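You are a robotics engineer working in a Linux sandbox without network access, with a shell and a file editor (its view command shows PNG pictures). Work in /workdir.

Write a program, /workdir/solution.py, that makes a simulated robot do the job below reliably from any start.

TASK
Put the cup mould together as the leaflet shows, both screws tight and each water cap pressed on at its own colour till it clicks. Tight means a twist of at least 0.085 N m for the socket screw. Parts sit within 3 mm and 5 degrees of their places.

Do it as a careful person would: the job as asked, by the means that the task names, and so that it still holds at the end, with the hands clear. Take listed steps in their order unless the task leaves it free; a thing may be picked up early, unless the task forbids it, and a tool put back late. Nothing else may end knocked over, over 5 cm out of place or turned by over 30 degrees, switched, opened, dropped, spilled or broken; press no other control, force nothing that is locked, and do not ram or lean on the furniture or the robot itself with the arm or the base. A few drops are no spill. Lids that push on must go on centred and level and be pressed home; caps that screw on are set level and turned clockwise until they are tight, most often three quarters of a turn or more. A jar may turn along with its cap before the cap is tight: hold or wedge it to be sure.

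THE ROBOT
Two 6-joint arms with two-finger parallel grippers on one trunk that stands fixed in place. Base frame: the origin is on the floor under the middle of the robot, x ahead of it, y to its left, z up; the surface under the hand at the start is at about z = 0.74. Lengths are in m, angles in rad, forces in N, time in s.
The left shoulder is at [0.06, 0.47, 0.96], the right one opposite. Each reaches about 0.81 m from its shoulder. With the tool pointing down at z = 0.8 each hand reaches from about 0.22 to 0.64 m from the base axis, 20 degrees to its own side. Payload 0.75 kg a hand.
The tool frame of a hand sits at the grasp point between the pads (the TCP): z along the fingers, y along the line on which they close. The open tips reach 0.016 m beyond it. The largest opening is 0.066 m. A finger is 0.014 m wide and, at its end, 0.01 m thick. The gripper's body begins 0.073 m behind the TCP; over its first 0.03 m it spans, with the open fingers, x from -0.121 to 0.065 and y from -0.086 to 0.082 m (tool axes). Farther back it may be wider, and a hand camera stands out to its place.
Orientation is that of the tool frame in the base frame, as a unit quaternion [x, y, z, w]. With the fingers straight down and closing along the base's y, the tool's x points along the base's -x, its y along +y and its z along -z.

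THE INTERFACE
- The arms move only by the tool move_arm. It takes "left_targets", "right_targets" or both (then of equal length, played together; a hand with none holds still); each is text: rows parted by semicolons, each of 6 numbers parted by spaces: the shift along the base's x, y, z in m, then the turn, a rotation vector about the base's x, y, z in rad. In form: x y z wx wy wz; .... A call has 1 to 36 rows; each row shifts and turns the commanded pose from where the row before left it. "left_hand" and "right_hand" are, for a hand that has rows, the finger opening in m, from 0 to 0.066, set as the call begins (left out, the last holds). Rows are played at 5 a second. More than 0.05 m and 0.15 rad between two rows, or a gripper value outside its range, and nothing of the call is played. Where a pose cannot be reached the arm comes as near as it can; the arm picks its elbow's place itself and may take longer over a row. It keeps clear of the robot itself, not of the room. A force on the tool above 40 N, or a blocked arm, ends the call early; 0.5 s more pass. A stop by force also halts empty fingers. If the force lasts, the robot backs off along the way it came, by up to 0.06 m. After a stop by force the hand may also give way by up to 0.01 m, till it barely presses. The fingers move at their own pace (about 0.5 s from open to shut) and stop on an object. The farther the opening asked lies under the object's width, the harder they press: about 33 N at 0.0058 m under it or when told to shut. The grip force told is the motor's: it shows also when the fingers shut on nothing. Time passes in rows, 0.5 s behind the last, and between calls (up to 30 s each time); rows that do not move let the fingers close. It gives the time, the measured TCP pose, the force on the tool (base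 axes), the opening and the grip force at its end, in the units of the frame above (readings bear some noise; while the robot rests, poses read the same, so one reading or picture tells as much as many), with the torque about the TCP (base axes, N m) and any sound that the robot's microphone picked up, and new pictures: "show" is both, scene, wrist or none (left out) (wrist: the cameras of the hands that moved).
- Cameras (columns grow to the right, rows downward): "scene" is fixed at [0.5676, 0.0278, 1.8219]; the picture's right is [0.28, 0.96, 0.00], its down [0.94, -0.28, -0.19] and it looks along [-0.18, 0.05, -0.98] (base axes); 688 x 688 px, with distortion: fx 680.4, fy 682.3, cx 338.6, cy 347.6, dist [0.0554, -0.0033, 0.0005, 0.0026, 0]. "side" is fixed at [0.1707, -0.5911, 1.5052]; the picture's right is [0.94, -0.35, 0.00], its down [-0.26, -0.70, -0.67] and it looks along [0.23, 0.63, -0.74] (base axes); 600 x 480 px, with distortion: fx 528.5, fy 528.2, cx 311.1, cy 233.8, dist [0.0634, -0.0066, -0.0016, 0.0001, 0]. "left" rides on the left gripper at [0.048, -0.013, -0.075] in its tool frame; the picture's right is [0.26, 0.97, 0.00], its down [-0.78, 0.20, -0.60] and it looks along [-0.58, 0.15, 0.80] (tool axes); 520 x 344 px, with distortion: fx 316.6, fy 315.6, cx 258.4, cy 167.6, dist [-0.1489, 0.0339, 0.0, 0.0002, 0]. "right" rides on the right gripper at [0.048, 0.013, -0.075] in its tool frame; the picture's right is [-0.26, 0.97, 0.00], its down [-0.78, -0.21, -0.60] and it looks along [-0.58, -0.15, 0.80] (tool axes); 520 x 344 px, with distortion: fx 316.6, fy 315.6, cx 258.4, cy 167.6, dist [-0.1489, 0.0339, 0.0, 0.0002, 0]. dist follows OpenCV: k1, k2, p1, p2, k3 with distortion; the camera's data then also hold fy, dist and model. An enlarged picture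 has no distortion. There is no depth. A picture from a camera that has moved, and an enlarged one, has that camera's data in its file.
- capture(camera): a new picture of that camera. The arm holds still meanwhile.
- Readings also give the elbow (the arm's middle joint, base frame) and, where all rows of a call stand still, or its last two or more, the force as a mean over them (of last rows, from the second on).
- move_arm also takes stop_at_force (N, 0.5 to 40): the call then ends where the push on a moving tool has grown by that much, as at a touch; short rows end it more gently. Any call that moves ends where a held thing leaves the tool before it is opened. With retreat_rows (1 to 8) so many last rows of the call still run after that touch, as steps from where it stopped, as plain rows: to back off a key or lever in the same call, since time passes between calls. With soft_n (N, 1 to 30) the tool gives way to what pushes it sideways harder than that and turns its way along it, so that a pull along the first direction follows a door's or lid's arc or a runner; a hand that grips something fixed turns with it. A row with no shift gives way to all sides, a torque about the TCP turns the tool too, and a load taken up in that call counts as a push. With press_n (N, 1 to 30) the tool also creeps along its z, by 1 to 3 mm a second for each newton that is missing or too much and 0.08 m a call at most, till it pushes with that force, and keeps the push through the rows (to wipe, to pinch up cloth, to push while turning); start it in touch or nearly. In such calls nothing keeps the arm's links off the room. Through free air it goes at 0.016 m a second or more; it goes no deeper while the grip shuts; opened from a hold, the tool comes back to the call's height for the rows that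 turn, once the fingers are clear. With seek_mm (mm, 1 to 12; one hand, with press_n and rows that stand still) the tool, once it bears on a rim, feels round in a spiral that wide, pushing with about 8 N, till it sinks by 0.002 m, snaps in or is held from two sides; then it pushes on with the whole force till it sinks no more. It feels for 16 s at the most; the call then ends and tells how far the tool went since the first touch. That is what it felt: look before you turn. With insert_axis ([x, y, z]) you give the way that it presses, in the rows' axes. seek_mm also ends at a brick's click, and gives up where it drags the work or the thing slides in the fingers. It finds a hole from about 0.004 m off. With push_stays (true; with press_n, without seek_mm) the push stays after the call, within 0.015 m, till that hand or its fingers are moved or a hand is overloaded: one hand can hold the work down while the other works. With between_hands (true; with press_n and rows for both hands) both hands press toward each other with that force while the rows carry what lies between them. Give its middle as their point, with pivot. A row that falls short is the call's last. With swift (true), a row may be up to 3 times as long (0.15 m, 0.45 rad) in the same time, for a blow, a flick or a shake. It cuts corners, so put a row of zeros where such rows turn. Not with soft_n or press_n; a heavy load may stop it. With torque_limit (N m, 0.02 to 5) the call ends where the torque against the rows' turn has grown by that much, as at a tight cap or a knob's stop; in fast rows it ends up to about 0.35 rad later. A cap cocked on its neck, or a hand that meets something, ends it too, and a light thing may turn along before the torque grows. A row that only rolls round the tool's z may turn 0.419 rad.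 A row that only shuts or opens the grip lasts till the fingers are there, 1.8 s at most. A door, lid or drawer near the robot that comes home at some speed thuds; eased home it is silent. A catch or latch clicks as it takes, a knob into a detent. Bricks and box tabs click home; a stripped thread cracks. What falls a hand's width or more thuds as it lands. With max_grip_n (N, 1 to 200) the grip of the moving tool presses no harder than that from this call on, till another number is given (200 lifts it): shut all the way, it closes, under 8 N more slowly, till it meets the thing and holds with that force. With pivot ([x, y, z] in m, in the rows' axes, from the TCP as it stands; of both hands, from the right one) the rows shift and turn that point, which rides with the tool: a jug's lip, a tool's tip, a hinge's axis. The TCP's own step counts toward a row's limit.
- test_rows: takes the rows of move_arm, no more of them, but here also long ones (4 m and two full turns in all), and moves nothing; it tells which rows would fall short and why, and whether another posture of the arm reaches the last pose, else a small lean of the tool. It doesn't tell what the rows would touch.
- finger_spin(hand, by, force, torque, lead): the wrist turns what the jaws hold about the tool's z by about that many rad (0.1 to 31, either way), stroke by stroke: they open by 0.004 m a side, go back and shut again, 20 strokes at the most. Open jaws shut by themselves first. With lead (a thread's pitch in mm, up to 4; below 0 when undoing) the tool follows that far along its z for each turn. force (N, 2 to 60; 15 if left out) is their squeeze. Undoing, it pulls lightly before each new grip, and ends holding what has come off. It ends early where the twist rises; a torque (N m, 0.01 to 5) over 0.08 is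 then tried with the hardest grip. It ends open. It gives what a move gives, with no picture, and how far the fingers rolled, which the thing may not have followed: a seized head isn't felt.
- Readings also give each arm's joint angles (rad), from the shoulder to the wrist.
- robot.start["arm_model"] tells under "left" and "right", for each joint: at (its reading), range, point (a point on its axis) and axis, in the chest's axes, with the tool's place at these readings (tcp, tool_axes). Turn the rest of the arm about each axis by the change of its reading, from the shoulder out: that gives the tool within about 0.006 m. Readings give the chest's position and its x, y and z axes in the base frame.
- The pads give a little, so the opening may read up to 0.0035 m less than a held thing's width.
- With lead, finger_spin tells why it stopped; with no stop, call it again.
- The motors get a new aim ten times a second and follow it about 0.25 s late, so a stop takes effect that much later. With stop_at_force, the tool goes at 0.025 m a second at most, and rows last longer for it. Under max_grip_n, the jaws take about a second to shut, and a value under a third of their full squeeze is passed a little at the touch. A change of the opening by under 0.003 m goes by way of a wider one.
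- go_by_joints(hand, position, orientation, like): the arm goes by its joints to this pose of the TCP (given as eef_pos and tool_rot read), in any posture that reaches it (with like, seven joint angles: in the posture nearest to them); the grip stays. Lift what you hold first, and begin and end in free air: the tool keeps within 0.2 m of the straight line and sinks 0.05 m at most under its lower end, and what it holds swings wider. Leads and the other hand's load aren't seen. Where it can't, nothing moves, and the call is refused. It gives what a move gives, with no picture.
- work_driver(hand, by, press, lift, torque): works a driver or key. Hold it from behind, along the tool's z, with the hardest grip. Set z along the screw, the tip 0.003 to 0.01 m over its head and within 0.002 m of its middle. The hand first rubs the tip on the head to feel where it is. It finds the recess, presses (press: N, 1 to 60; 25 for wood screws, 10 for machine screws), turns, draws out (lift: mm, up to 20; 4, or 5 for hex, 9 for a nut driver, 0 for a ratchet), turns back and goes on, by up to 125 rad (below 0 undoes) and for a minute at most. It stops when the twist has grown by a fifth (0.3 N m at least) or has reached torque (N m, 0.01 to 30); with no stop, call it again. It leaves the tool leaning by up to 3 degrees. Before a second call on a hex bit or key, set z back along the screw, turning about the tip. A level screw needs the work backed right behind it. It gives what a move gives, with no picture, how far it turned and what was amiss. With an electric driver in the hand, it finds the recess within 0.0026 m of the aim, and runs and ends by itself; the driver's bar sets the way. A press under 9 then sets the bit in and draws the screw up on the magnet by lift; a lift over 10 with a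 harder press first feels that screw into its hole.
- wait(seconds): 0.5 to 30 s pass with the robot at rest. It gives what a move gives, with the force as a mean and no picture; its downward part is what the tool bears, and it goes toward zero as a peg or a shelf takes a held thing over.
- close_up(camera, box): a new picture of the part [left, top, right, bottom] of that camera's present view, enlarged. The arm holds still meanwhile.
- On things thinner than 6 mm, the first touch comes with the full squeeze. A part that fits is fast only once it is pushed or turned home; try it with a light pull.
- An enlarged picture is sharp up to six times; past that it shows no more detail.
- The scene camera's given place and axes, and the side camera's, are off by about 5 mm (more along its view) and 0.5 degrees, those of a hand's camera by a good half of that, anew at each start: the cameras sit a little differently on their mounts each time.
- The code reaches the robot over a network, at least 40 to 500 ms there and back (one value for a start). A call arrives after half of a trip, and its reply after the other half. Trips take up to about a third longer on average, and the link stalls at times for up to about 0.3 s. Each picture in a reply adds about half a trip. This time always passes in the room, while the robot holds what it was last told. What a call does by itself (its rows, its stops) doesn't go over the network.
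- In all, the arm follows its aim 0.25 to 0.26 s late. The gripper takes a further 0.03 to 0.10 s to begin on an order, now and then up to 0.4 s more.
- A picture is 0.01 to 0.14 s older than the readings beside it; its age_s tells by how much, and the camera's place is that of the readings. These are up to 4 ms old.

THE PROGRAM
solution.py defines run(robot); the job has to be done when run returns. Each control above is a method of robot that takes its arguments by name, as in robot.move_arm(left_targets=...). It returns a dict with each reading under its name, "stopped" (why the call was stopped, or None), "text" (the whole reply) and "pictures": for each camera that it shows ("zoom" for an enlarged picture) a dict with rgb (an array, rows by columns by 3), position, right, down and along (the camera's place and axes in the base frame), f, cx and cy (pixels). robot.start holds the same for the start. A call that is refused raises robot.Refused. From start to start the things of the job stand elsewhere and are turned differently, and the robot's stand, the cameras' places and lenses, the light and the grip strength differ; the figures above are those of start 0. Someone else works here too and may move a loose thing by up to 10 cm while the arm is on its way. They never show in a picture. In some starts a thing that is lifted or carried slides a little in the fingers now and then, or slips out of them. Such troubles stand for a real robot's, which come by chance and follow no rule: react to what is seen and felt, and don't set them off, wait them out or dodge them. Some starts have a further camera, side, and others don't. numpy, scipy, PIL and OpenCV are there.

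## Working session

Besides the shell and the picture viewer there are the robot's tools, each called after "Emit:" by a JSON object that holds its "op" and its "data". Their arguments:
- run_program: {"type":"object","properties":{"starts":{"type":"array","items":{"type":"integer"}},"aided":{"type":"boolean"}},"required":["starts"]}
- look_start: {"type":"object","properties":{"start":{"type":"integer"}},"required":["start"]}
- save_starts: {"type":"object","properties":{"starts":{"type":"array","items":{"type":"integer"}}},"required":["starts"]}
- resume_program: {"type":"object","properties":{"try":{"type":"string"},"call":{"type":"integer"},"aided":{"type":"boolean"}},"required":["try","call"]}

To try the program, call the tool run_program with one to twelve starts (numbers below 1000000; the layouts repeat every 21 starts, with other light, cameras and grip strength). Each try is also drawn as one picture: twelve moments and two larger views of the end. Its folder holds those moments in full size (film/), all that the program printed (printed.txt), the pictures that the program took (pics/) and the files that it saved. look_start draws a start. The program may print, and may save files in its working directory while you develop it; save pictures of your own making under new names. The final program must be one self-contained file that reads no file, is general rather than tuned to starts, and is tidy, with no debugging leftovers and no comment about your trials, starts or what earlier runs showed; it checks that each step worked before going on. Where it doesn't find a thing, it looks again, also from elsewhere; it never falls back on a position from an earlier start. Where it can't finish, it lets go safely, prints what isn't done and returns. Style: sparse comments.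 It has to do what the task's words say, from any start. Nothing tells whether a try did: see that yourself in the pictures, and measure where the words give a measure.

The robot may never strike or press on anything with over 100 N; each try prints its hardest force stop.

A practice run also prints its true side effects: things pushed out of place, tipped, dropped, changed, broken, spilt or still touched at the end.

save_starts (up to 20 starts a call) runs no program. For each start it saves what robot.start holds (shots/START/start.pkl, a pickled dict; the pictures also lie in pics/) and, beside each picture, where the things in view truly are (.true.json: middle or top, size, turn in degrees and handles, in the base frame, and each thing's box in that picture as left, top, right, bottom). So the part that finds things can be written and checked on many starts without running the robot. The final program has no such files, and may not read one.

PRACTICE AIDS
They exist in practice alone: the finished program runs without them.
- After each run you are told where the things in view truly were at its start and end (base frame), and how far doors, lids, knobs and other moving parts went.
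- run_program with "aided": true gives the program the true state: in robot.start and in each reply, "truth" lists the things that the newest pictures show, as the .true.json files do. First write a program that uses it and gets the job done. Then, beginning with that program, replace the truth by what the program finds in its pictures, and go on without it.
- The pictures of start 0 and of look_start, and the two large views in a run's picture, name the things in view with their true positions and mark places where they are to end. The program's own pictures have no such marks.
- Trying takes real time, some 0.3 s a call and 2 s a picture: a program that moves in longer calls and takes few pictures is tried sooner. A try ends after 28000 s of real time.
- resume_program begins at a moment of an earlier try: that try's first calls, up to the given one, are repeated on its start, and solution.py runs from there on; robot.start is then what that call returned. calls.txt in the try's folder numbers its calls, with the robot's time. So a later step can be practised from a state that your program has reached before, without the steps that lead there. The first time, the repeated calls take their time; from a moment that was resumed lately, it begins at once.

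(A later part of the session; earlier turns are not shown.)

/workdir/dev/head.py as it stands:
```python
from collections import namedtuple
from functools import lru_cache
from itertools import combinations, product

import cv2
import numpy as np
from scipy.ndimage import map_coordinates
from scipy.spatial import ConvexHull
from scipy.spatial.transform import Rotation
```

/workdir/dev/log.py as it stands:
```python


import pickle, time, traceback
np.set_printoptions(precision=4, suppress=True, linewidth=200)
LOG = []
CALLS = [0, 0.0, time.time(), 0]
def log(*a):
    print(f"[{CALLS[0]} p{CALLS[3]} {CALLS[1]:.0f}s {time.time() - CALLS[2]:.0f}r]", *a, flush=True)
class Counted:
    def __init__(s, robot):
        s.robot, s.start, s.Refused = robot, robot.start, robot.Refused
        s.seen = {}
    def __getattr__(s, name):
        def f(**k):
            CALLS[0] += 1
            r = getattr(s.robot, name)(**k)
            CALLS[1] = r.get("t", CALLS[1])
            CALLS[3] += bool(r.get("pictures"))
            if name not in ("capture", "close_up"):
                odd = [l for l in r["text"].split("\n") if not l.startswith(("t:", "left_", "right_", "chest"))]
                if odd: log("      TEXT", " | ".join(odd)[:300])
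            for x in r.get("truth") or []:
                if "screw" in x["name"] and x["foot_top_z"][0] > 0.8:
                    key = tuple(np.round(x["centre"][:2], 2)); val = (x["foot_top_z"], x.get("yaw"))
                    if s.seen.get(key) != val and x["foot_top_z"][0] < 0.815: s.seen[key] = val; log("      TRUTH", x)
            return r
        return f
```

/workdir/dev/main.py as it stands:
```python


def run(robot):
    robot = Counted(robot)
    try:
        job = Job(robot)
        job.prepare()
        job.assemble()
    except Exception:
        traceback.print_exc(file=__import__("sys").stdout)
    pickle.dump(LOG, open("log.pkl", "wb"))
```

View /workdir/my/z.png

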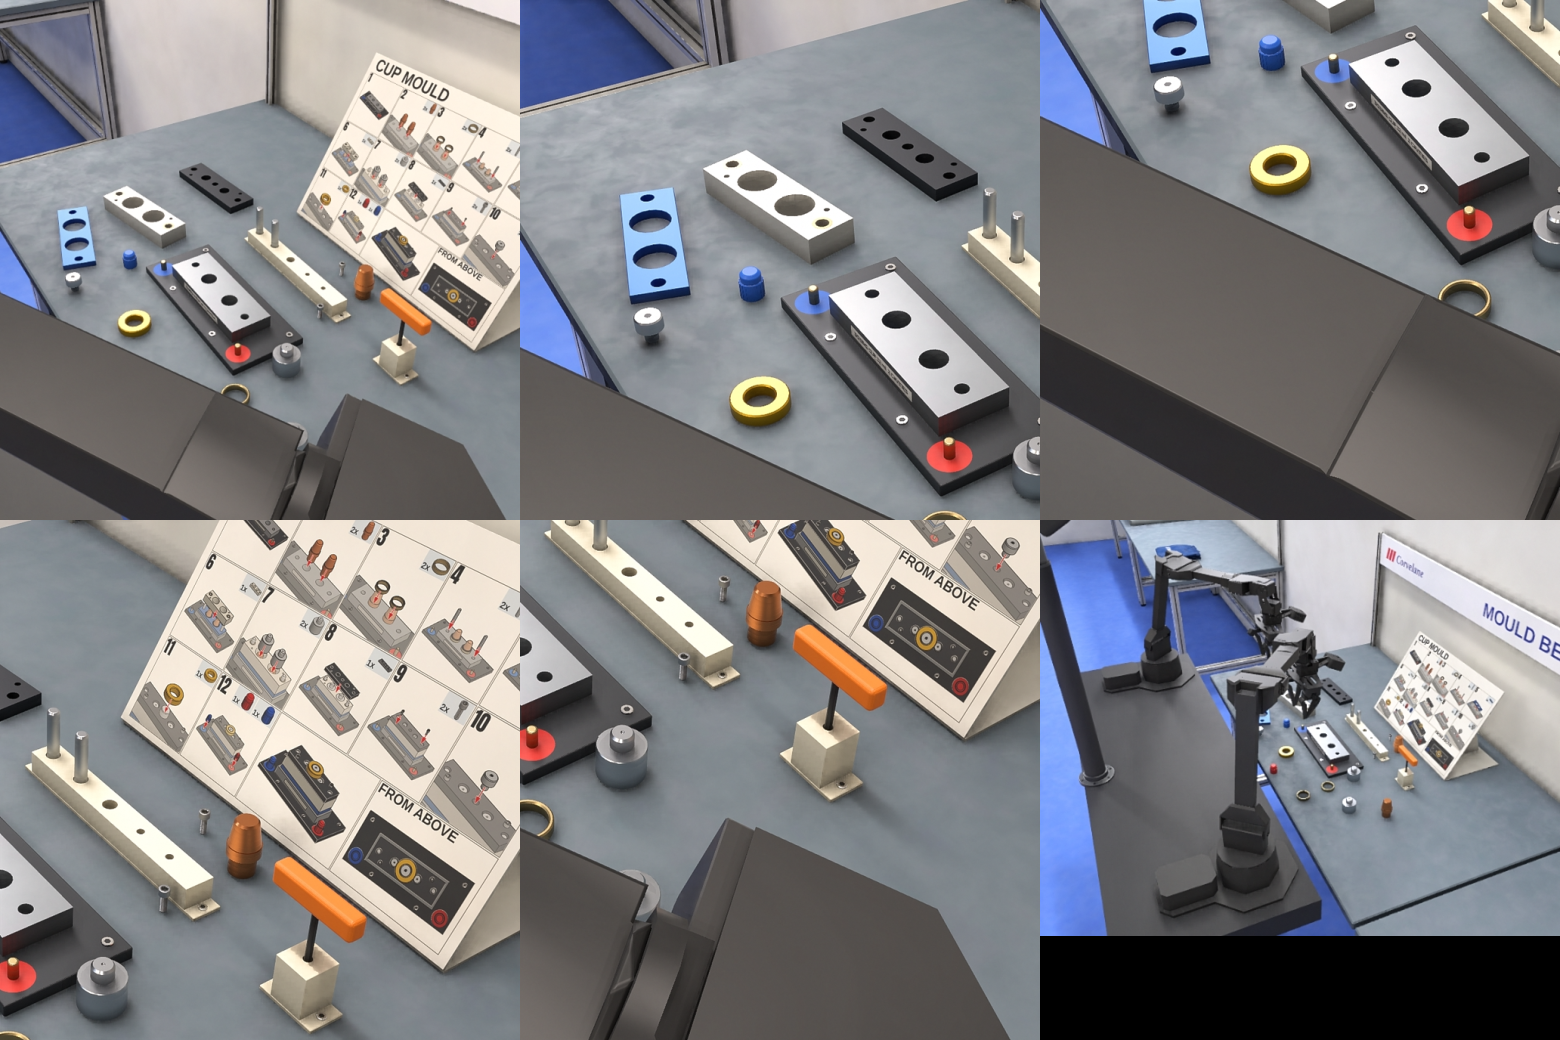

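```bash
cd /workdir; python3 - <<'E'
import pickle,glob,json,numpy as np
for i in range(20):
    s=pickle.load(open(f'shots/{i}/start.pkl','rb')); P=s['pictures']
    print(i,{k:(np.round(P[k]['position'],2).tolist(),round(P[k]['f']),P[k]['rgb'].shape[:2]) for k in P if k in('scene','side')},np.round(s['chest position'],3))
for f in sorted(glob.glob('runs/008*/pics/000_scene.json')): print(f[9:17],np.round(json.load(open(f))['position'],2))
E
for s in 6 1 8; do dev/L 013_start$s | grep -c TROUBLE;  dev/L 013_start$s | grep "TROUBLE\|missing" | cut -c1-100; done
```

```text
0 {'scene': ([0.57, 0.03, 1.82], 680, (688, 688)), 'side': ([0.17, -0.59, 1.51], 528, (480, 600))} [0.   0.   0.96]
1 {'scene': ([0.55, 0.11, 1.78], 582, (688, 688)), 'side': ([0.1, -0.68, 1.34], 631, (480, 600))} [-0.   -0.    0.96]
2 {'scene': ([0.04, -0.15, 1.79], 602, (688, 688)), 'side': ([-0.05, -1.06, 1.65], 652, (480, 600))} [-0.   -0.    0.96]
3 {'scene': ([0.77, -0.46, 1.61], 587, (688, 688)), 'side': ([-0.03, -0.7, 1.87], 652, (480, 600))} [ 0.   -0.    0.96]
4 {'scene': ([0.07, -0.03, 2.14], 919, (688, 688)), 'side': ([0.37, -0.76, 1.39], 511, (480, 600))} [0.   0.   0.96]
5 {'scene': ([0.0, 0.1, 2.17], 868, (688, 688)), 'side': ([0.26, -0.36, 1.71], 556, (480, 600))} [-0.   -0.    0.96]
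6 {'scene': ([0.75, -0.08, 1.75], 670, (688, 688)), 'side': ([0.2, -0.66, 1.41], 522, (480, 600))} [-0.   -0.    0.96]
7 {'scene': ([-0.2, 0.13, 2.13], 894, (688, 688)), 'side': ([0.62, -0.88, 1.79], 643, (480, 600))} [-0.    0.    0.96]
8 {'scene': ([0.34, 0.03, 1.79], 575, (688, 688)), 'side': ([0.17, 0.7, 1.42], 559, (480, 600))} [ 0.   -0.    0.96]
9 {'scene': ([0.7, 0.01, 2.15], 894, (688, 688)), 'side': ([0.02, 0.8, 1.36], 560, (480, 600))} [-0.   -0.    0.96]
10 {'scene': ([0.28, 0.12, 1.79], 669, (688, 688)), 'side': ([0.01, -1.07, 1.67], 652, (480, 600))} [ 0.   -0.    0.96]
11 {'scene': ([0.46, 0.27, 1.82], 614, (688, 688)), 'side': ([0.08, 0.74, 1.47], 540, (480, 600))} [-0.   -0.    0.96]
12 {'scene': ([0.09, -0.71, 1.41], 903, (688, 688)), 'side': ([-0.15, -1.3, 1.81], 652, (480, 600))} [ 0.   -0.    0.96]
13 {'scene': ([0.32, 0.28, 1.85], 677, (688, 688)), 'side': ([0.22, -0.57, 1.45], 586, (480, 600))} [0.   0.   0.96]
14 {'scene': ([0.09, 0.08, 1.77], 592, (688, 688)), 'side': ([0.46, 0.67, 1.5], 474, (480, 600))} [0.   0.   0.96]
15 {'scene': ([0.03, 0.08, 1.78], 786, (688, 688)), 'side': ([0.04, -0.71, 1.37], 603, (480, 600))} [-0.   -0.    0.96]
16 {'scene': ([0.17, 0.17, 1.83], 638, (688, 688)), 'side': ([0.19, 1.15, 1.62], 652, (480, 600))} [0.   0.   0.96]
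17 {'scene': ([0.07, -0.02, 1.8], 641, (688, 688)), 'side': ([0.78, -0.62, 1.45], 516, (480, 600))} [0.   0.   0.96]
18 {'scene': ([0.33, -0.15, 1.73], 560, (688, 688)), 'side': ([0.17, 0.83, 1.46], 522, (480, 600))} [0.   0.   0.96]
19 {'scene': ([0.6, -0.12, 1.85], 636, (688, 688)), 'side': ([-0.04, -0.65, 1.93], 652, (480, 600))} [ 0.   -0.    0.96]
start21/ [0.27 0.17 1.82]
start23/ [-0.14 -0.26  2.09]
start26/ [0.21 0.2  1.86]
start29/ [0.74 0.12 1.73]
start31/ [ 0.5  -0.11  2.18]
start33/ [ 0.14 -0.29  2.12]
4
[13 p11 15s 199r] missing []
[96 p35 260s 427r] TROUBLE the right arm was stopped: stopped in row 15 (right hand): the held thing
[109 p45 269s 454r] missing []
[172 p59 415s 555r] TROUBLE the left arm was stopped: stopped in row 11 (left hand): the held thing 
[185 p69 425s 571r] missing []
[244 p83 529s 649r] TROUBLE the stripper is not where it was
[257 p93 539s 668r] missing []
[392 p125 780s 875r] TROUBLE the left arm was stopped: stopped in row 15 (left hand): the held thing
[405 p135 788s 892r] missing []
1
[16 p14 15s 193r] missing []
[46 p26 164s 363r] TROUBLE the right arm was stopped: stopped in row 10 (right hand): the held thing
[62 p39 173s 394r] missing []
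3
[12 p10 14s 188r] missing []
[338 p88 689s 771r] TROUBLE the left arm was stopped: stopped in row 14 (left hand): the force on th
[359 p99 716s 799r] missing []
[384 p106 767s 850r] TROUBLE the left arm was stopped: stopped in row 15 (left hand): the force on t
[406 p117 795s 884r] missing []
[448 p130 880s 973r] TROUBLE the insert does not go in
```

```bash
cd /workdir; ls; ls src dev runs | head -120; wc -l src/*.py dev/head.py dev/main.py dev/log.py
```

```text
dev
my
pics
runs
shots
solution.py
src
src_ctx4
start0
dev:
L
build.py
f1.py
g1.py
g2.py
g3.py
g4.py
g5.py
g6.py
g7.py
geo.py
h1.py
h10.py
h11.py
h2.py
h3.py
h4.py
h5.py
h6.py
h7.py
h8.py
h9.py
head.py
k1.py
k2.py
k3.py
k4.py
k5.py
kin0.py
l1.py
l2.py
l3.py
l4.py
log.py
main.py
meas.py
p1.py
p2.py
p3.py
p4.py
plot.py
s1.py
sheet.py
top.py

runs:
002_start4
003_start12
004_start9
005_start9
006_start9
007_start9
008_start21
008_start23
008_start26
008_start29
008_start31
008_start33
009_start0
010_start3
011_start2
011_start6
012_start2
013_start0
013_start1
013_start12
013_start2
013_start6
013_start8

src:
arm.py
exp_common.py
exp_common2.py
find.py
job.py
kin.py
order.py
parts.py
plan.py
shapes.py
vision.py
world.py
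  293 src/arm.py
   31 src/exp_common.py
   33 src/exp_common2.py
  119 src/find.py
  329 src/job.py
   98 src/kin.py
  173 src/order.py
   49 src/parts.py
  222 src/plan.py
  139 src/shapes.py
  177 src/vision.py
  221 src/world.py
    9 dev/head.py
   11 dev/main.py
   27 dev/log.py
 1931 total
```

```bash
cd /workdir; cat src/job.py
```

```text
COARSE = np.array([0.002, 0.002, 0.001, 0.03, 0.03, 0.03])
SNUG = np.array([0.001, 0.001, 0.0008, 0.02, 0.02, 0.03])
FINE = np.array([0.0005, 0.0005, 0.0015, 0.012, 0.012, 0.05])


class Job:
    def __init__(self, robot):
        self.robot = robot
        self.world = World(robot)
        self.arms = [Arm(robot, side) for side in ("left", "right")]
        self.out = list(self.arms)

    def route(self, arm, T):
        """A way up to travelling height and across to T that is within reach and clear of things."""
        up = arm.way_up(arm.tool())
        a, b = arm.polar(up[-1]), arm.polar(T)
        P = hand_points(arm.side, OPEN, 20)
        if arm.load:
            P = np.vstack([P, apply(arm.grip, arm.load.solids[0].skin[::4])])
        choices = [[]] + [[np.r_[c[0], r, c[2:]] for c in (a, b)] for r in (0.5, 0.43, 0.36)]
        choices += [[np.r_[c[0], 0.4, c[2:4], 0] for c in (a, b)]]
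        for via in choices:
            across = np.array(arm.sweep(a, *via, b))
            ends = gap(apply_each(np.array([up[-1], T]), P), self.world.bodies(arm.load)).min()
            clear = gap(apply_each(across, P), self.world.bodies(arm.load)).min()
            if arm.reaches(across[:-1]).all() and clear > min(0.012, ends - 0.002):
                return up[1:] + list(across[:-1]) + [T]
        raise Trouble(f"no way for the {arm.side} arm")

    def travel(self, arm, way, opening=None):
        """Goes to the upper end of the way, and down it."""
        for other in self.out[:]:
            if other is not arm:
                self.park(other)
        self.out = [arm]
        arm.go(self.route(arm, way[-1]) + way[-2::-1], opening)

    def park(self, arm):
        s = np.sign(SHOULDER[arm.side][1])
        arm.go(self.route(arm, pose(tool_rot(0.9 * s), (0.22, 0.68 * s, 0.98))))
        self.out.remove(arm)

    def lookout(self, arm, point, turn, lean):
        """A pose at travelling height from which the hand's camera looks at the point, or as near as it gets."""
        bearing = np.arctan2(*(point - SHOULDER[arm.side])[1::-1])
        R = tool_rot(bearing + turn, lean)
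        eye, along = R @ arm.mount[:3, 3], R @ rot((0, 0.1, 0)) @ arm.mount[:3, 2]
        return arm.ascent(pose(R, point - eye - along * (point[2] - TRAVEL - eye[2]) / along[2]), 0)[0]

    def calibrate(self, arm):
        world, views = self.world, []
        centre = world.one("base").middle
        own = min((t.middle for t in world.things if t.loose), key=lambda p: abs(p[1] - 0.8 * SHOULDER[arm.side][1]))
        for point, turn, lean in ((own, 0, 0), (centre, 0, 0.05), (centre, 0.7, 0.15), (centre, -0.7, 0.15), (centre, 0, 0.4)):
            T = self.lookout(arm, point, turn, lean)
            if arm.reaches(T):
                self.travel(arm, [T], OPEN)
                views.append(arm.view())
        arm.calibrate_mount(views)
        bodies = world.bodies(world.one("leaflet"))
        shares = [arm.locate(view, bodies, doubt=0.0003) for view in views[1:] + views[:1]]
        if sum(share > 0.55 for share in shares) < 2:
            raise Trouble(f"the {arm.side} hand's camera does not find the mould")

    def look_at(self, arm, thing, reach=9):
        """Sets a standing part's place right from the hand's picture."""
        world, view = self.world, arm.view()
        others = world.bodies(thing, world.one("leaflet"))
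        arm.locate(view, [*others, thing.body], doubt=0.001)
        others.append(arm.own_fingers())
        T = slide(view, thing.solids, thing.T, others, reach)
        score = match(view, thing.solids, T, others)[0]
        log("   seen", thing.kind, round(score, 2), ((T - thing.T)[:3, 3] * 1e3).round(1))  #D
        if score < 0.45:
            raise Trouble(f"the {thing.kind} is not where it was")
        thing.T = T

    def take(self, thing, plan):
        arm, kind, hold, stance = plan.arm, thing.kind, plan.hold, plan.take
        turn = stance.yaw - yaw_of(thing.T)

        def part():
            return upright(yaw_of(thing.T) + turn, thing.T[:3, 3])

        self.travel(arm, arm.way_up(backed(part() @ hold.tool, LOOK_BACK), 0, stance.back - LOOK_BACK), stance.opening)
        arm.retreat = (0, stance.back - LOOK_BACK)
        self.look_at(arm, thing)
        arm.line(backed(part() @ hold.tool, 0.02), 0.012)
        arm.retreat = (0, stance.back - 0.02)
        self.look_at(arm, thing, 6)
        tool = part() @ hold.tool
        arm.retreat = (0, stance.back)
        arm.line(backed(tool, 0.003), 0.005)
        n = arm.settle(tool, apply(tool, PINCH), COARSE if hold.width > 0.015 and stance.cost < 5 else SNUG)
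        log("   at grasp", n, (small_motion(arm.tool() @ inv(tool), apply(tool, PINCH)) * 1e3).round(1))  #D
        arm.opening = stance.opening
        arm.set_fingers(0)
        log("   gripped", arm.width, arm.read("gripper_force"), (small_motion(arm.tool() @ inv(tool), apply(tool, PINCH)) * 1e3).round(1))  #D
        if not -0.0045 < arm.width - hold.width < 0.002:
            raise Trouble(f"the fingers missed the {kind}")
        grip = pose(inv(hold.tool)[:3, :3], (inv(arm.tool()) @ part())[:3, 3] * (1, 0, 1))
        arm.load, arm.hold, arm.grip, arm.retreat = thing, hold, grip, stance.way
        arm.first_grip = grip  #D
        self.withdraw(arm)
        log("   lifted", arm.width, arm.read("contact_force"))  #D
        self.check_grip(arm, arm.view())

    def withdraw(self, arm):
        """Leaves by the way that was planned, gently at first."""
        way = arm.way_up(arm.tool(), *arm.retreat)
        if len(way) > 1:
            arm.go(straight(way[0], way[1], 0.005) + way[2:], free=False)
        arm.retreat = (0, 0)

    def check_grip(self, arm, view):
        """Measures how the part sits in the fingers, and gives the share of its edges that show there."""
        thing, tool = arm.load, arm.tool()
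        if arm.width < arm.hold.width - 0.0055:
            raise Trouble(f"the {thing.kind} has slipped from the fingers")
        held, pinch, across = tool @ arm.grip, apply(tool, PINCH), tool[:3, 1]
        up = held[:3, 2]
        ahead = np.cross(across, up)
        shifts = [0.0008 * ahead, 0.0001 * across, 0.0004 * up]
        turns = [0.002 * ahead, 0.015 * across, (0.003 if thing.kind in PLATES else 1e-6) * up]
        spread = np.array([np.r_[s, 0, 0, 0] for s in shifts] + [np.r_[0, 0, 0, t] for t in turns]).T

        def fit(reaches, tilt=0.0):
            return align(view, [(thing.solids, held)], [arm.own_fingers()], pinch, spread, reaches,
                         np.r_[0, 0, 0, tilt * across], 2.0)[1::-1]

        share, D = fit((3, 2, 2))
        if share < 0.8:
            other = max((fit((10, 8, 6, 4, 3, 2, 2), tilt) for tilt in (0, -0.06, 0.06)), key=first)
            if other[0] > share + 0.05:
                share, D = other
        thing.T = D @ held
        arm.grip = inv(tool) @ thing.T
        x = small_motion(inv(arm.first_grip) @ arm.grip, np.zeros(3))  #D
        log("   in hand", round(share, 2), (x[:3] * 1e3).round(2), np.degrees(x[3:]).round(2))  #D
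        return share

    def top(self):
        """The plate that lies uppermost, or the base."""
        return max((t for t in self.world.things if t.kind == "base" or t.placed and t.kind in PLATES), key=lambda t: t.T[2, 3])

    def sight(self, arm, but=None):
        """Takes a picture at the mould, and from it the places of the hand, its load and the top plate."""
        view, things = arm.view(), self.world.things
        if arm.load:
            self.check_grip(arm, view)
        fixed = [t for t in things if t is not but and (t.placed or t.kind in ("base", "rack"))]
        arm.locate(view, [t.body for t in fixed], [t.body for t in things if t.loose and t not in fixed])
        top = self.top()
        if top.loose and top is not but:
            others = [*self.world.bodies(top), arm.own_fingers()]
            D, seen, _ = align(view, [top.body], others, top.T[:3, 3], [4e-4, 4e-4, 1e-6, 1e-6, 1e-6, 0.002], (3, 2, 2))
            if seen > 0.6:
                top.T = D @ top.T
            log("   top", round(seen, 2), ((top.T - self.world.one("base").T)[:2, 3] * 1e3).round(2))  #D
        return view

    def off(self, arm, goal):  #D
        x = small_motion(inv(goal) @ arm.held(), np.zeros(3))  #D
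        return np.r_[x[:3] * 1e3, np.degrees(x[3:])].round(2)  #D

    def let_go(self, arm, stance, T):
        arm.load.T, arm.load, arm.retreat = T, None, (0, stance.back)
        arm.relax()
        arm.set_fingers(stance.opening)
        arm.line(backed(arm.tool(), 0.04), 0.008, free=False)
        arm.retreat = (0, stance.back - 0.04)

    def stand(self, arm, stance, spot):
        """Sets the part down on the table."""
        thing, T = arm.load, upright(stance.yaw, spot[:3, 3])
        self.travel(arm, arm.way_up(raised(T, 0.012) @ inv(arm.grip)))
        view = arm.view()
        self.check_grip(arm, view)
        arm.locate(view, self.world.bodies(thing, self.world.one("leaflet")), [thing.body], doubt=0.001)
        arm.settle(raised(T, 0.004) @ inv(arm.grip), T[:3, 3], np.array([0.003, 0.003, 0.0015, 0.012, 0.012, 0.05]))
        T[:2, 3] = arm.held()[:2, 3]
        for _ in range(4):
            if arm.held()[2, 3] > TABLE + 0.0004:
                arm.line(raised(arm.tool(), TABLE - 0.0003 - arm.held()[2, 3]), 0.002, free=False)
                log("   lowered", self.off(arm, T), arm.read("contact_force"))  #D
        self.let_go(arm, stance, upright(yaw_of(arm.held()), [*arm.held()[:2, 3], TABLE]))
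        self.look_at(arm, thing)
        self.withdraw(arm)

    def fit(self, arm, stance, goal):
        """Puts the part into the mould: it is rubbed round the rim till it sinks, and then pressed home."""
        thing, base = arm.load, self.world.one("base")
        step = STEPS[STAGE[thing.kind]]
        rim = (step.rim - step.foot) * MM
        host = base if thing.kind in PLATES or "cap" in thing.kind else self.top()
        half_turns = round((yaw_of(host.T) - yaw_of(base.T)) / np.pi)
        level = upright(yaw_of(base.T) + np.pi * half_turns, [*base.T[:2, 3], host.T[2, 3]])
        seat = inv(level) @ upright(stance.yaw, goal[:3, 3])
        slack = FINE * (1, 1, 1, 1, 1, 0.12) * 1.5 if thing.kind in PLATES else FINE

        def at(height):
            return raised(host.T @ seat, height) @ inv(arm.grip)

        def off():
            return (arm.held() - host.T @ seat)[:3, 3]

        self.travel(arm, arm.way_up(at(max(stance.way[0], rim + 0.01))))
        self.sight(arm)
        arm.retreat = (stance.way[0], 0)
        for attempt in range(9):
            if attempt % 3 == 0:
                arm.line(at(rim + 0.006), 0.008, free=attempt == 0)
                self.sight(arm)
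                log("   hover", self.off(arm, host.T @ seat))  #D
                arm.settle(at(rim + 0.004), goal[:3, 3] + rim * UP, slack, 2)
                log("   ready", self.off(arm, host.T @ seat))  #D
                arm.line(at(rim - 0.0005), 0.002, free=False)
                log("   touch", self.off(arm, host.T @ seat), arm.read("contact_force"))  #D
            else:
                self.sight(arm)
                log("   stuck at", self.off(arm, host.T @ seat))  #D
            arm.rub(arm.held()[:3, 3], 6 + attempt % 3, 0.001 + 0.0005 * attempt, -off() * (1, 1, 0))
            log("   rubbed", self.off(arm, host.T @ seat), arm.read("contact_force"))  #D
            if off()[2] < rim - 0.003:
                break
        else:
            raise Trouble(f"the {thing.kind} does not go in")
        for push in (6, 10, 14, 18, 22):
            height = np.inf
            while 0.001 < off()[2] < height - 0.004:
                height = off()[2]
                arm.line(at(max(height - 0.02, 0)), 0.003, free=False)
                log("   down", self.off(arm, host.T @ seat), arm.read("contact_force"))  #D
            arm.rub(arm.held()[:3, 3], push, 0.0001 * (push - 6))
            log("   pressed", push, self.off(arm, host.T @ seat), arm.read("contact_force"))  #D
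            if off()[2] < 0.001 and ("cap" not in thing.kind or push > 12):
                break
        thing.placed = True
        self.let_go(arm, stance, host.T @ seat)
        self.measure(arm, thing)
        self.withdraw(arm)

    def measure(self, arm, thing):
        """How far a part in the mould stands over its place."""
        view = self.sight(arm, thing)
        others = [*self.world.bodies(thing), arm.own_fingers()]
        D, share, C = align(view, [thing.body], others, thing.T[:3, 3], [0.0005, 0.0005, 0.004, 0.01, 0.01, 0.005], (12, 8, 6, 4, 3, 2, 2))
        log("   placed", round(share, 2), (small_motion(D, thing.T[:3, 3]) * 1e3).round(1))  #D
        return small_motion(D, thing.T[:3, 3])[2]

    def tighten(self, screw):
        """Turns the screw in by strokes of the whole hand about its axis."""
        arm, hold, yaws = self.planner.strokes(screw)
        log("tighten", arm.side, np.degrees(hold.lean), np.degrees(yaws[[0, -1]]), hold.tool[:3, 3])  #D
        plate = self.top()
        seat = inv(plate.T) @ screw.T

        def at(yaw, height=0.0):
            screw.T[:2, 3] = (plate.T @ seat)[:2, 3]
            return upright(yaw, [*screw.T[:2, 3], TABLE + SCREW_HOME + height]) @ hold.tool

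        self.travel(arm, arm.way_up(at(yaws[0], 0.02)), hold.openings[0])
        arm.retreat = (0.02, 0)
        for stroke in range(int(5 * 2 * np.pi / (yaws[0] - yaws[-1])) + 2):
            screw.T = raised(screw.T, self.measure(arm, screw))
            arm.line(at(yaws[0], 0.002), 0.004)
            arm.settle(at(yaws[0]), screw.middle, SNUG * (1, 1, 0.7, 1, 1, 2))
            log("   stroke", stroke, round((screw.T[2, 3] - TABLE) * 1e3, 2), (small_motion(arm.tool() @ inv(at(yaws[0])), screw.middle) * 1e3).round(1))  #D
            arm.set_fingers(0)
            log("   shut", arm.width, arm.read("gripper_force"), arm.read("wrist_torque"))  #D
            for part in np.array_split(yaws[1:], 3):
                arm.go([at(yaw) for yaw in part], free=False, push=2.0 if stroke < 3 else 0.0)
                log("      ", arm.width, arm.read("contact_force"), arm.read("wrist_torque"), (small_motion(arm.tool() @ inv(at(part[-1])), screw.middle) * 1e3).round(1))  #D
            arm.relax()
            arm.set_fingers(hold.openings[0])
            arm.go([at(yaw, 0.003) for yaw in yaws[::-1]])
        self.withdraw(arm)

    def survey(self):
        for arm in self.out[:]:
            self.park(arm)
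        self.world.look_again("scene")

    def recover(self):
        """Frees the hands, setting down what they still hold, and looks at everything anew."""
        for arm in self.out[:]:
            if arm.load and arm.width < arm.hold.width - 0.0055:
                self.world.things.remove(arm.load)
                arm.load = None
            if not arm.load:
                arm.relax(max(arm.opening, arm.width))
            self.withdraw(arm)
            if arm.load:
                self.stand(arm, *self.planner.refuge(arm))
        self.survey()

    def carry_out(self, move):
        log(move.thing.kind, move.plan.arm.side, np.degrees(move.plan.hold.lean).round(), [np.round(np.hstack(s), 3) for s in move.plan[3:]], move.thing.T[:3, 3], move.goal[:3, 3], move.final)  #D
        self.take(move.thing, move.plan)
        (self.fit if move.final else self.stand)(move.plan.arm, move.plan.put, move.goal)

    def assemble(self):
        troubles = 0
        for stage, step in enumerate(STEPS):
            while self.planner.goals(step.kind):
                try:
                    self.carry_out(self.planner.next_move(stage))
                except Trouble as trouble:
                    log("TROUBLE", trouble)  #D
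                    troubles += 1
                    if troubles > 4:
                        raise
                    self.recover()
            if step.kind == "screw":
                for screw in [t for t in self.world.things if t.kind == "screw"]:
                    self.tighten(screw)
        for arm in self.out[:]:
            self.park(arm)

    def prepare(self):
        for arm in self.arms:
            self.park(arm)
        self.world.find_parts(*self.world.find_fixtures("scene"))
        log("missing", self.world.missing())  #D
        self.planner = Planner(self.world, self.arms)
        for arm in self.arms:
            self.calibrate(arm)
```

```bash
cd /workdir; cat src/arm.py; cat dev/log.py dev/main.py dev/head.py dev/build.py
```

```text
OPEN = 0.066
PINCH = np.array([0.0041, 0, 0.0125])
TRAVEL = TABLE + 0.185
REACH = 0.596
LOWEST = np.array([-3.0, -1.6, 0.48, -3.0, 0.22, -3.0])
HIGHEST = np.array([3.0, 1.21, 3.0, 3.0, 2.15, 3.0])
BAND = np.array([1.8, 12.5, 6.5, 2.2, 2.8, 3.0]) * 1e-3
GIVE = np.array([0, 2.1, 1.9, 14, 7.7, 0]) * 1e-3
JERK = np.array([0.7, 2.0, 1.3, 0.8, 1.0, 0.8]) * 1e-3
TICK = 1.534e-3
LOCAL = np.array([0.0005] * 3 + [0.0012] * 3)
ERRORS = np.r_[0.02, 0.012, 0.012, 0.06, 0.04, 0.04, [0.007] * 3, [0.002] * 3, LOCAL]


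class Trouble(Exception):
    """A step did not work."""


def lever(r):
    """Carries a small motion, shift and turn, over to a point r away."""
    return np.block([[np.eye(3), np.cross(np.eye(3), r).T], [np.zeros((3, 3)), np.eye(3)]])


def small_motion(D, point):
    return np.r_[apply(D, point) - point, rotvec(D[:3, :3])]


def raised(T, height):
    return pose(p=height * UP) @ T


def backed(T, distance):
    return T @ pose(p=-distance * UP)


def spaced(length):
    return np.linspace(0, length, 1 + int(np.ceil(length / 0.015)))


def straight(A, B, step):
    x = small_motion(B @ inv(A), A[:3, 3])
    n = 1 + int(max(np.linalg.norm(x[:3]) / step, np.linalg.norm(x[3:]) / 0.11))
    return [motion(x * k / n, A[:3, 3]) @ A for k in range(1, n + 1)]


class Arm:
    """One arm. It learns its joints' friction from the readings, and where the hand truly is from pictures."""

    def __init__(self, robot, side):
        self.robot, self.side, self.reading = robot, side, robot.start
        self.load = self.hold = self.grip = None
        self.push, self.opening, self.retreat = 0.0, OPEN, (0, 0)
        self.aim = fk(side, self.q + 0.7 * self.sag(self.q))
        self.band = BAND.copy()
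        self.friction_cov = np.array([np.diag([0.004, b / 5]) ** 2 for b in BAND])
        self.errors, self.cov = np.zeros(18), np.diag(ERRORS ** 2)
        told = pose(Rotation.from_quat(self.read("tool_rot")).as_matrix(), self.read("eef_pos"))
        self.mount = inv(told) @ View(robot.start["pictures"][side]).T

    def read(self, name):
        return self.reading[f"{self.side}_{name}"]

    @property
    def q(self):
        return np.delete(self.read("joint angles"), 2) * JOINT_SIGN[self.side]

    @property
    def width(self):
        return self.read("gripper_width")

    def sag(self, q):
        """How far each joint's aim must lead to bear the weight of the arm and its load, and to push down."""
        T, points, axes = chain(self.side, q)
        load = (MASS.get(self.load.kind, 0) if self.load else 0) - self.push / 9.81
        masses = ((0.8, points[1:3].mean(0), 1), (0.7, points[2:4].mean(0), 2), (1.2, apply(T, -0.12 * UP), 5),
                  (load, apply(T, PINCH), 5))
        return GIVE * sum(9.81 * m * (np.cross(at - points, UP) * axes).sum(1) * (np.arange(6) <= last)
                          for m, at, last in masses)

    def tool(self, q=None):
        e = self.errors
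        T = motion(e[6:12], SHOULDER[self.side]) @ fk(self.side, (self.q if q is None else q) + e[:6])
        return motion(e[12:], T[:3, 3]) @ T

    def held(self):
        return self.tool() @ self.grip

    def nominal(self, T):
        T = T.copy()
        T[..., :3, 3] -= self.errors[12:15]
        T[..., :3, :3] = rot(-self.errors[15:]) @ T[..., :3, :3]
        return inv(motion(self.errors[6:12], SHOULDER[self.side])) @ T

    def joints(self, T):
        return ik(self.side, self.nominal(T)) - self.errors[:6]

    def reaches(self, T):
        q = self.joints(T)
        return ((q > LOWEST) & (q < HIGHEST)).all(-1) & (q[..., 2] + self.errors[2] > LOWEST[2])

    def slopes(self, q, point):
        """How the hand moves at the point with each of the hidden errors."""
        to_point = lever(point - fk(self.side, q)[:3, 3])
        return np.hstack([to_point @ jacobian(self.side, q), lever(point - SHOULDER[self.side]), to_point])

    def learn(self, q, point, x, C):
        """Takes in that the hand was seen x, with covariance C, away from where it was thought to be."""
        H = self.slopes(q, point)
        gain = self.cov @ H.T @ np.linalg.inv(H @ self.cov @ H.T + C)
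        self.errors = self.errors + gain @ x
        self.cov = self.cov - gain @ H @ self.cov

    def forget(self, before, after):
        keep = np.r_[np.ones(12), np.full(6, np.exp(-np.linalg.norm(after - before) / 0.5))]
        self.errors, self.cov = self.errors * keep, self.cov * np.outer(keep, keep)
        J = jacobian(self.side, after) * (after != before) * 0.3 * TICK
        self.cov[12:, 12:] += np.diag((1 - keep[12:] ** 2) * LOCAL ** 2) + J @ J.T

    def call(self, control, **arguments):
        before = self.q
        self.reading = control(**arguments)
        self.forget(before, self.q)

    def lose_aim(self):
        self.push = 0.0
        self.aim = fk(self.side, self.q + self.sag(self.q))
        self.friction_cov[:, 0, 0] = (2 * BAND + 0.005) ** 2

    def play(self, aims, opening=None, **options):
        rows = []
        for T in aims:
            x = small_motion(T @ inv(self.aim), self.aim[:3, 3])
            n = 1 + int(max(np.linalg.norm(x[:3]) / 0.049, np.linalg.norm(x[3:]) / 0.148))
            rows += [" ".join(f"{v:.7f}" for v in x / n)] * n
            self.aim = T
        if opening is not None:
            options[f"{self.side}_hand"] = float(np.clip(opening, 0, OPEN))
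        for i in range(0, len(rows), 36):
            self.call(self.robot.move_arm, **{f"{self.side}_targets": ";".join(rows[i:i + 36])}, **options)
            if self.reading["stopped"]:
                self.lose_aim()
                raise Trouble(f"the {self.side} arm was stopped: {self.reading['stopped']}")

    def follow(self, path, opening=None, free=True, push=0.0, **options):
        """Goes through these joint angles, each joint's aim leading by what its friction takes."""
        start = last = self.q
        command, way, aims = ik(self.side, self.aim) - self.sag(start), np.zeros(6), []
        self.push = push
        for q in path:
            moves = np.abs(q - last) > 0.3 * TICK
            way = np.where(moves, np.sign(q - last), way)
            last = np.where(moves, q, last)
            command = np.where(moves, q + way * self.band, command)
            aims.append(fk(self.side, command + self.sag(last)))
        self.play(aims + aims[-1:], opening, **options)
        LOG.append((self.side, free, start, last, way, command, self.q, self.band.copy(), len(path)))  #D
        if free and not push:
            self.learn_friction(command - self.q - way * self.band, way, np.linalg.norm(last - start))

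    def learn_friction(self, misses, way, distance):
        command = ik(self.side, self.aim)
        for j, P in enumerate(self.friction_cov):
            P += np.diag([0.003, 0.05 * BAND[j]]) ** 2 * (0.01 + min(distance, 1.5))
            if way[j]:
                h = np.array([1, way[j]])
                gain = P @ h / (h @ P @ h + JERK[j] ** 2)
                command[j] -= gain[0] * misses[j]
                self.band[j] = np.clip(self.band[j] + gain[1] * misses[j], 0.5 * BAND[j], 1.7 * BAND[j])
                P -= np.outer(gain, h @ P)
        self.aim = fk(self.side, command)

    def go(self, poses, opening=None, free=True, **options):
        self.follow([self.joints(T) for T in poses], opening, free, **options)

    def line(self, T, step=0.02, opening=None, free=True, **options):
        self.go(straight(self.tool(), T, step), opening, free, **options)

    def rub(self, point, push, radius, shift=np.zeros(3)):
        """Pushes down while the point slides by shift and circles. Shoulder and elbow keep their aims."""
        joints = [0, 3, 4, 5]
        J = self.slopes(self.q, point)[:, joints] * np.array([1, 1, 0.3, 0.05, 0.05, 0.08])[:, None]
        steps = np.zeros((6, 3))
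        steps[joints] = np.linalg.pinv(J)[:, :3]
        sizes = np.r_[0, 0, 0.5, [1] * 9, 0.5, 0] if radius else np.zeros(3)
        places = [shift * min(1, k / 3) + radius * size * rz(k * np.pi / 4)[:, 0] for k, size in enumerate(sizes)]
        self.follow([self.q + steps @ p for p in places], push=push)

    def relax(self, opening=None):
        self.push = 0.0
        self.play([fk(self.side, self.q + self.sag(self.q))] * 2, opening)

    def set_fingers(self, opening, **options):
        self.play([self.aim] * 2, opening, **options)

    def settle(self, T, point, slack, tries=4):
        """Brings the hand to T, within slack at the point, by as few joints as will do: each adds its own scatter."""
        for attempt in range(tries + 1):
            error = small_motion(T @ inv(self.tool()), point) / slack
            if np.linalg.norm(error) < 1 or attempt == tries:
                return attempt
            J = self.slopes(self.q, point)[:, :6] / slack[:, None]
            options = []
            for joints in (list(c) for n in range(1, 7) for c in combinations(range(6), n)):
                step = np.zeros(6)
                step[joints] = np.linalg.lstsq(J[:, joints], error, rcond=None)[0]
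                options.append((((error - J @ step) ** 2).sum() + ((J * JERK)[:, joints] ** 2).sum(), step))
            self.follow([self.q + min(options, key=first)[1]])

    def polar(self, T):
        """The wrist's bearing and distance from the shoulder, the tool's height, its heading off that bearing, its lean."""
        x, y, _ = wrist(self.side, T)
        bearing, heading = np.arctan2(y, x), np.arctan2(-T[0, 1], T[1, 1])
        lean = np.arctan2(T[:3, 2] @ rz(heading)[:, 0], -T[2, 2])
        return np.array([bearing, np.hypot(x, y), T[2, 3], wrap(heading - bearing), lean])

    def from_polar(self, c):
        R = tool_rot(c[0] + c[3], c[4])
        return pose(R, [*(SHOULDER[self.side] + c[1] * rz(c[0])[:, 0] + HAND * R[:, 2])[:2], c[2]])

    def ascent(self, T, height):
        """Poses from T straight up by height, drawn in where that is out of reach."""
        poses = np.array([raised(T, z) for z in spaced(max(height, 0))])
        W = wrist(self.side, self.nominal(poses))
        out, most = np.hypot(W[:, 0], W[:, 1]), np.clip(np.linalg.norm(W[0]), REACH, REACH + 0.002)
        poses[:, :2, 3] -= W[:, :2] * np.maximum(1 - np.sqrt(most ** 2 - W[:, 2] ** 2) / out, 0)[:, None]
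        return list(poses)

    def way_up(self, T, lift=0.0, back=0.0):
        """Poses from T up by lift, back along the fingers, and on up to travelling height."""
        way = self.ascent(T, lift)
        way += [backed(way[-1], d) for d in spaced(back)[1:]]
        return way + self.ascent(way[-1], TRAVEL - way[-1][2, 3])[1:]

    def sweep(self, *stations):
        poses = []
        for a, b in zip(stations, stations[1:]):
            d = np.abs(b - a)
            n = 1 + int(max(np.hypot(0.7 * d[0], np.hypot(d[1], d[2])) / 0.04, (d[0] + d[3] + d[4]) / 0.13))
            poses += [self.from_polar(a + (b - a) * k / n) for k in range(1, n + 1)]
        return poses

    def view(self):
        view = View(self.robot.capture(camera=self.side)["pictures"][self.side])
        view.q = self.q
        view.T = self.tool() @ self.mount
        return view

    def own_fingers(self, q=None):
        return fingers(self.width, 1.0), self.tool(q)

    def calibrate_mount(self, views):
        """Finds where the camera truly sits on the hand from the open fingers in its pictures."""
        shape, here = fingers(self.width), np.eye(4)
        shifts, found = grid(*[(e, 0.011, 0.001) for e in np.eye(3)]), []
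        for view in views:
            view.T = self.mount
        E = outline(views[0], shape, here)
        start = shifts[sum(shift_scores(view, E, here, shifts, 3) for view in views).argmax()]
        for view in views:
            D = align(view, [(shape, here)], [], self.mount[:3, 3], [0.003] * 3 + [0.005] * 3, start=np.r_[start, 0, 0, 0])[0]
            found.append(small_motion(D, self.mount[:3, 3]))
        self.mount = inv(motion(np.median(found, 0), self.mount[:3, 3])) @ self.mount

    def locate(self, view, bodies, hiding=(), doubt=0.0):
        """Finds the hand from where known things show in its picture; doubt is how well they are known."""
        view.T = self.tool(view.q) @ self.mount
        eye, hiding = view.T[:3, 3], [self.own_fingers(view.q), *hiding]
        E = scene_outline(view, bodies, hiding, 7)
        if len(E) < 40:
            return 0.0
        H = self.slopes(view.q, eye)
        prior = 4 * H @ self.cov @ H.T + np.diag([(doubt + 0.0004) ** 2] * 3 + [0.001 ** 2] * 3)
        shift, turn = (np.sqrt(np.trace(prior[k, k]) / 3) for k in (slice(3), slice(3, 6)))
        reach = min(0.04, 1.5 * (shift + 0.2 * turn))
        start, reaches = np.zeros(6), (8, 6, 4, 3, 2, 2)
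        if reach > 0.005:
            right, down, along = view.T[:3, :3].T
            shifts = grid((right, reach, 0.003), (down, reach, 0.003), (along, reach / 2, 0.007))
            fits = []
            for spin in grid((along, min(0.11, 1.5 * turn), 0.035)):
                scores = shift_scores(view, E, motion(np.r_[0, 0, 0, spin], eye), shifts, 6)
                fits.append((scores.max(), np.r_[shifts[scores.argmax()], spin]))
            start, reaches = max(fits, key=first)[1], (14, 12, 10, *reaches)
            prior += np.diag([0.003 ** 2] * 3 + [0.015 ** 2] * 3)
        D, share, C = align(view, bodies, hiding, eye, np.linalg.cholesky(prior), reaches, start)
        x = small_motion(inv(D), eye)
        log("   locate", len(E), round(share, 2), (small_motion(inv(D), self.tool(view.q)[:3, 3]) * 1e3).round(1), round(reach * 1e3, 1))  #D
        if share > 0.55:
            self.learn(view.q, eye, x, C + np.diag([doubt ** 2 + 1e-9] * 3 + [(2 * doubt) ** 2 + 1e-8] * 3))
            view.T = self.tool(view.q) @ self.mount
        return share


import pickle, time, traceback
np.set_printoptions(precision=4, suppress=True, linewidth=200)
LOG = []
CALLS = [0, 0.0, time.time(), 0]
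def log(*a):
    print(f"[{CALLS[0]} p{CALLS[3]} {CALLS[1]:.0f}s {time.time() - CALLS[2]:.0f}r]", *a, flush=True)
class Counted:
    def __init__(s, robot):
        s.robot, s.start, s.Refused = robot, robot.start, robot.Refused
        s.seen = {}
    def __getattr__(s, name):
        def f(**k):
            CALLS[0] += 1
            r = getattr(s.robot, name)(**k)
            CALLS[1] = r.get("t", CALLS[1])
            CALLS[3] += bool(r.get("pictures"))
            if name not in ("capture", "close_up"):
                odd = [l for l in r["text"].split("\n") if not l.startswith(("t:", "left_", "right_", "chest"))]
                if odd: log("      TEXT", " | ".join(odd)[:300])
            for x in r.get("truth") or []:
                if "screw" in x["name"] and x["foot_top_z"][0] > 0.8:
                    key = tuple(np.round(x["centre"][:2], 2)); val = (x["foot_top_z"], x.get("yaw"))
                    if s.seen.get(key) != val and x["foot_top_z"][0] < 0.815: s.seen[key] = val; log("      TRUTH", x)
            return r
        return f


def run(robot):
    robot = Counted(robot)
    try:
        job = Job(robot)
        job.prepare()
        job.assemble()
    except Exception:
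        traceback.print_exc(file=__import__("sys").stdout)
    pickle.dump(LOG, open("log.pkl", "wb"))
from collections import namedtuple
from functools import lru_cache
from itertools import combinations, product

import cv2
import numpy as np
from scipy.ndimage import map_coordinates
from scipy.spatial import ConvexHull
from scipy.spatial.transform import Rotation
import sys
main=sys.argv[1] if len(sys.argv)>1 else 'dev/main.py'
files=['dev/head.py']+[f'src/{n}.py' for n in('kin','shapes','parts','vision','find','world')]+['dev/log.py']+[f'src/{n}.py' for n in('arm','plan','order','job')]+[main]
s=''.join(open(f).read() for f in files)
open('solution.py','w').write(s); compile(s,'solution.py','exec')
```

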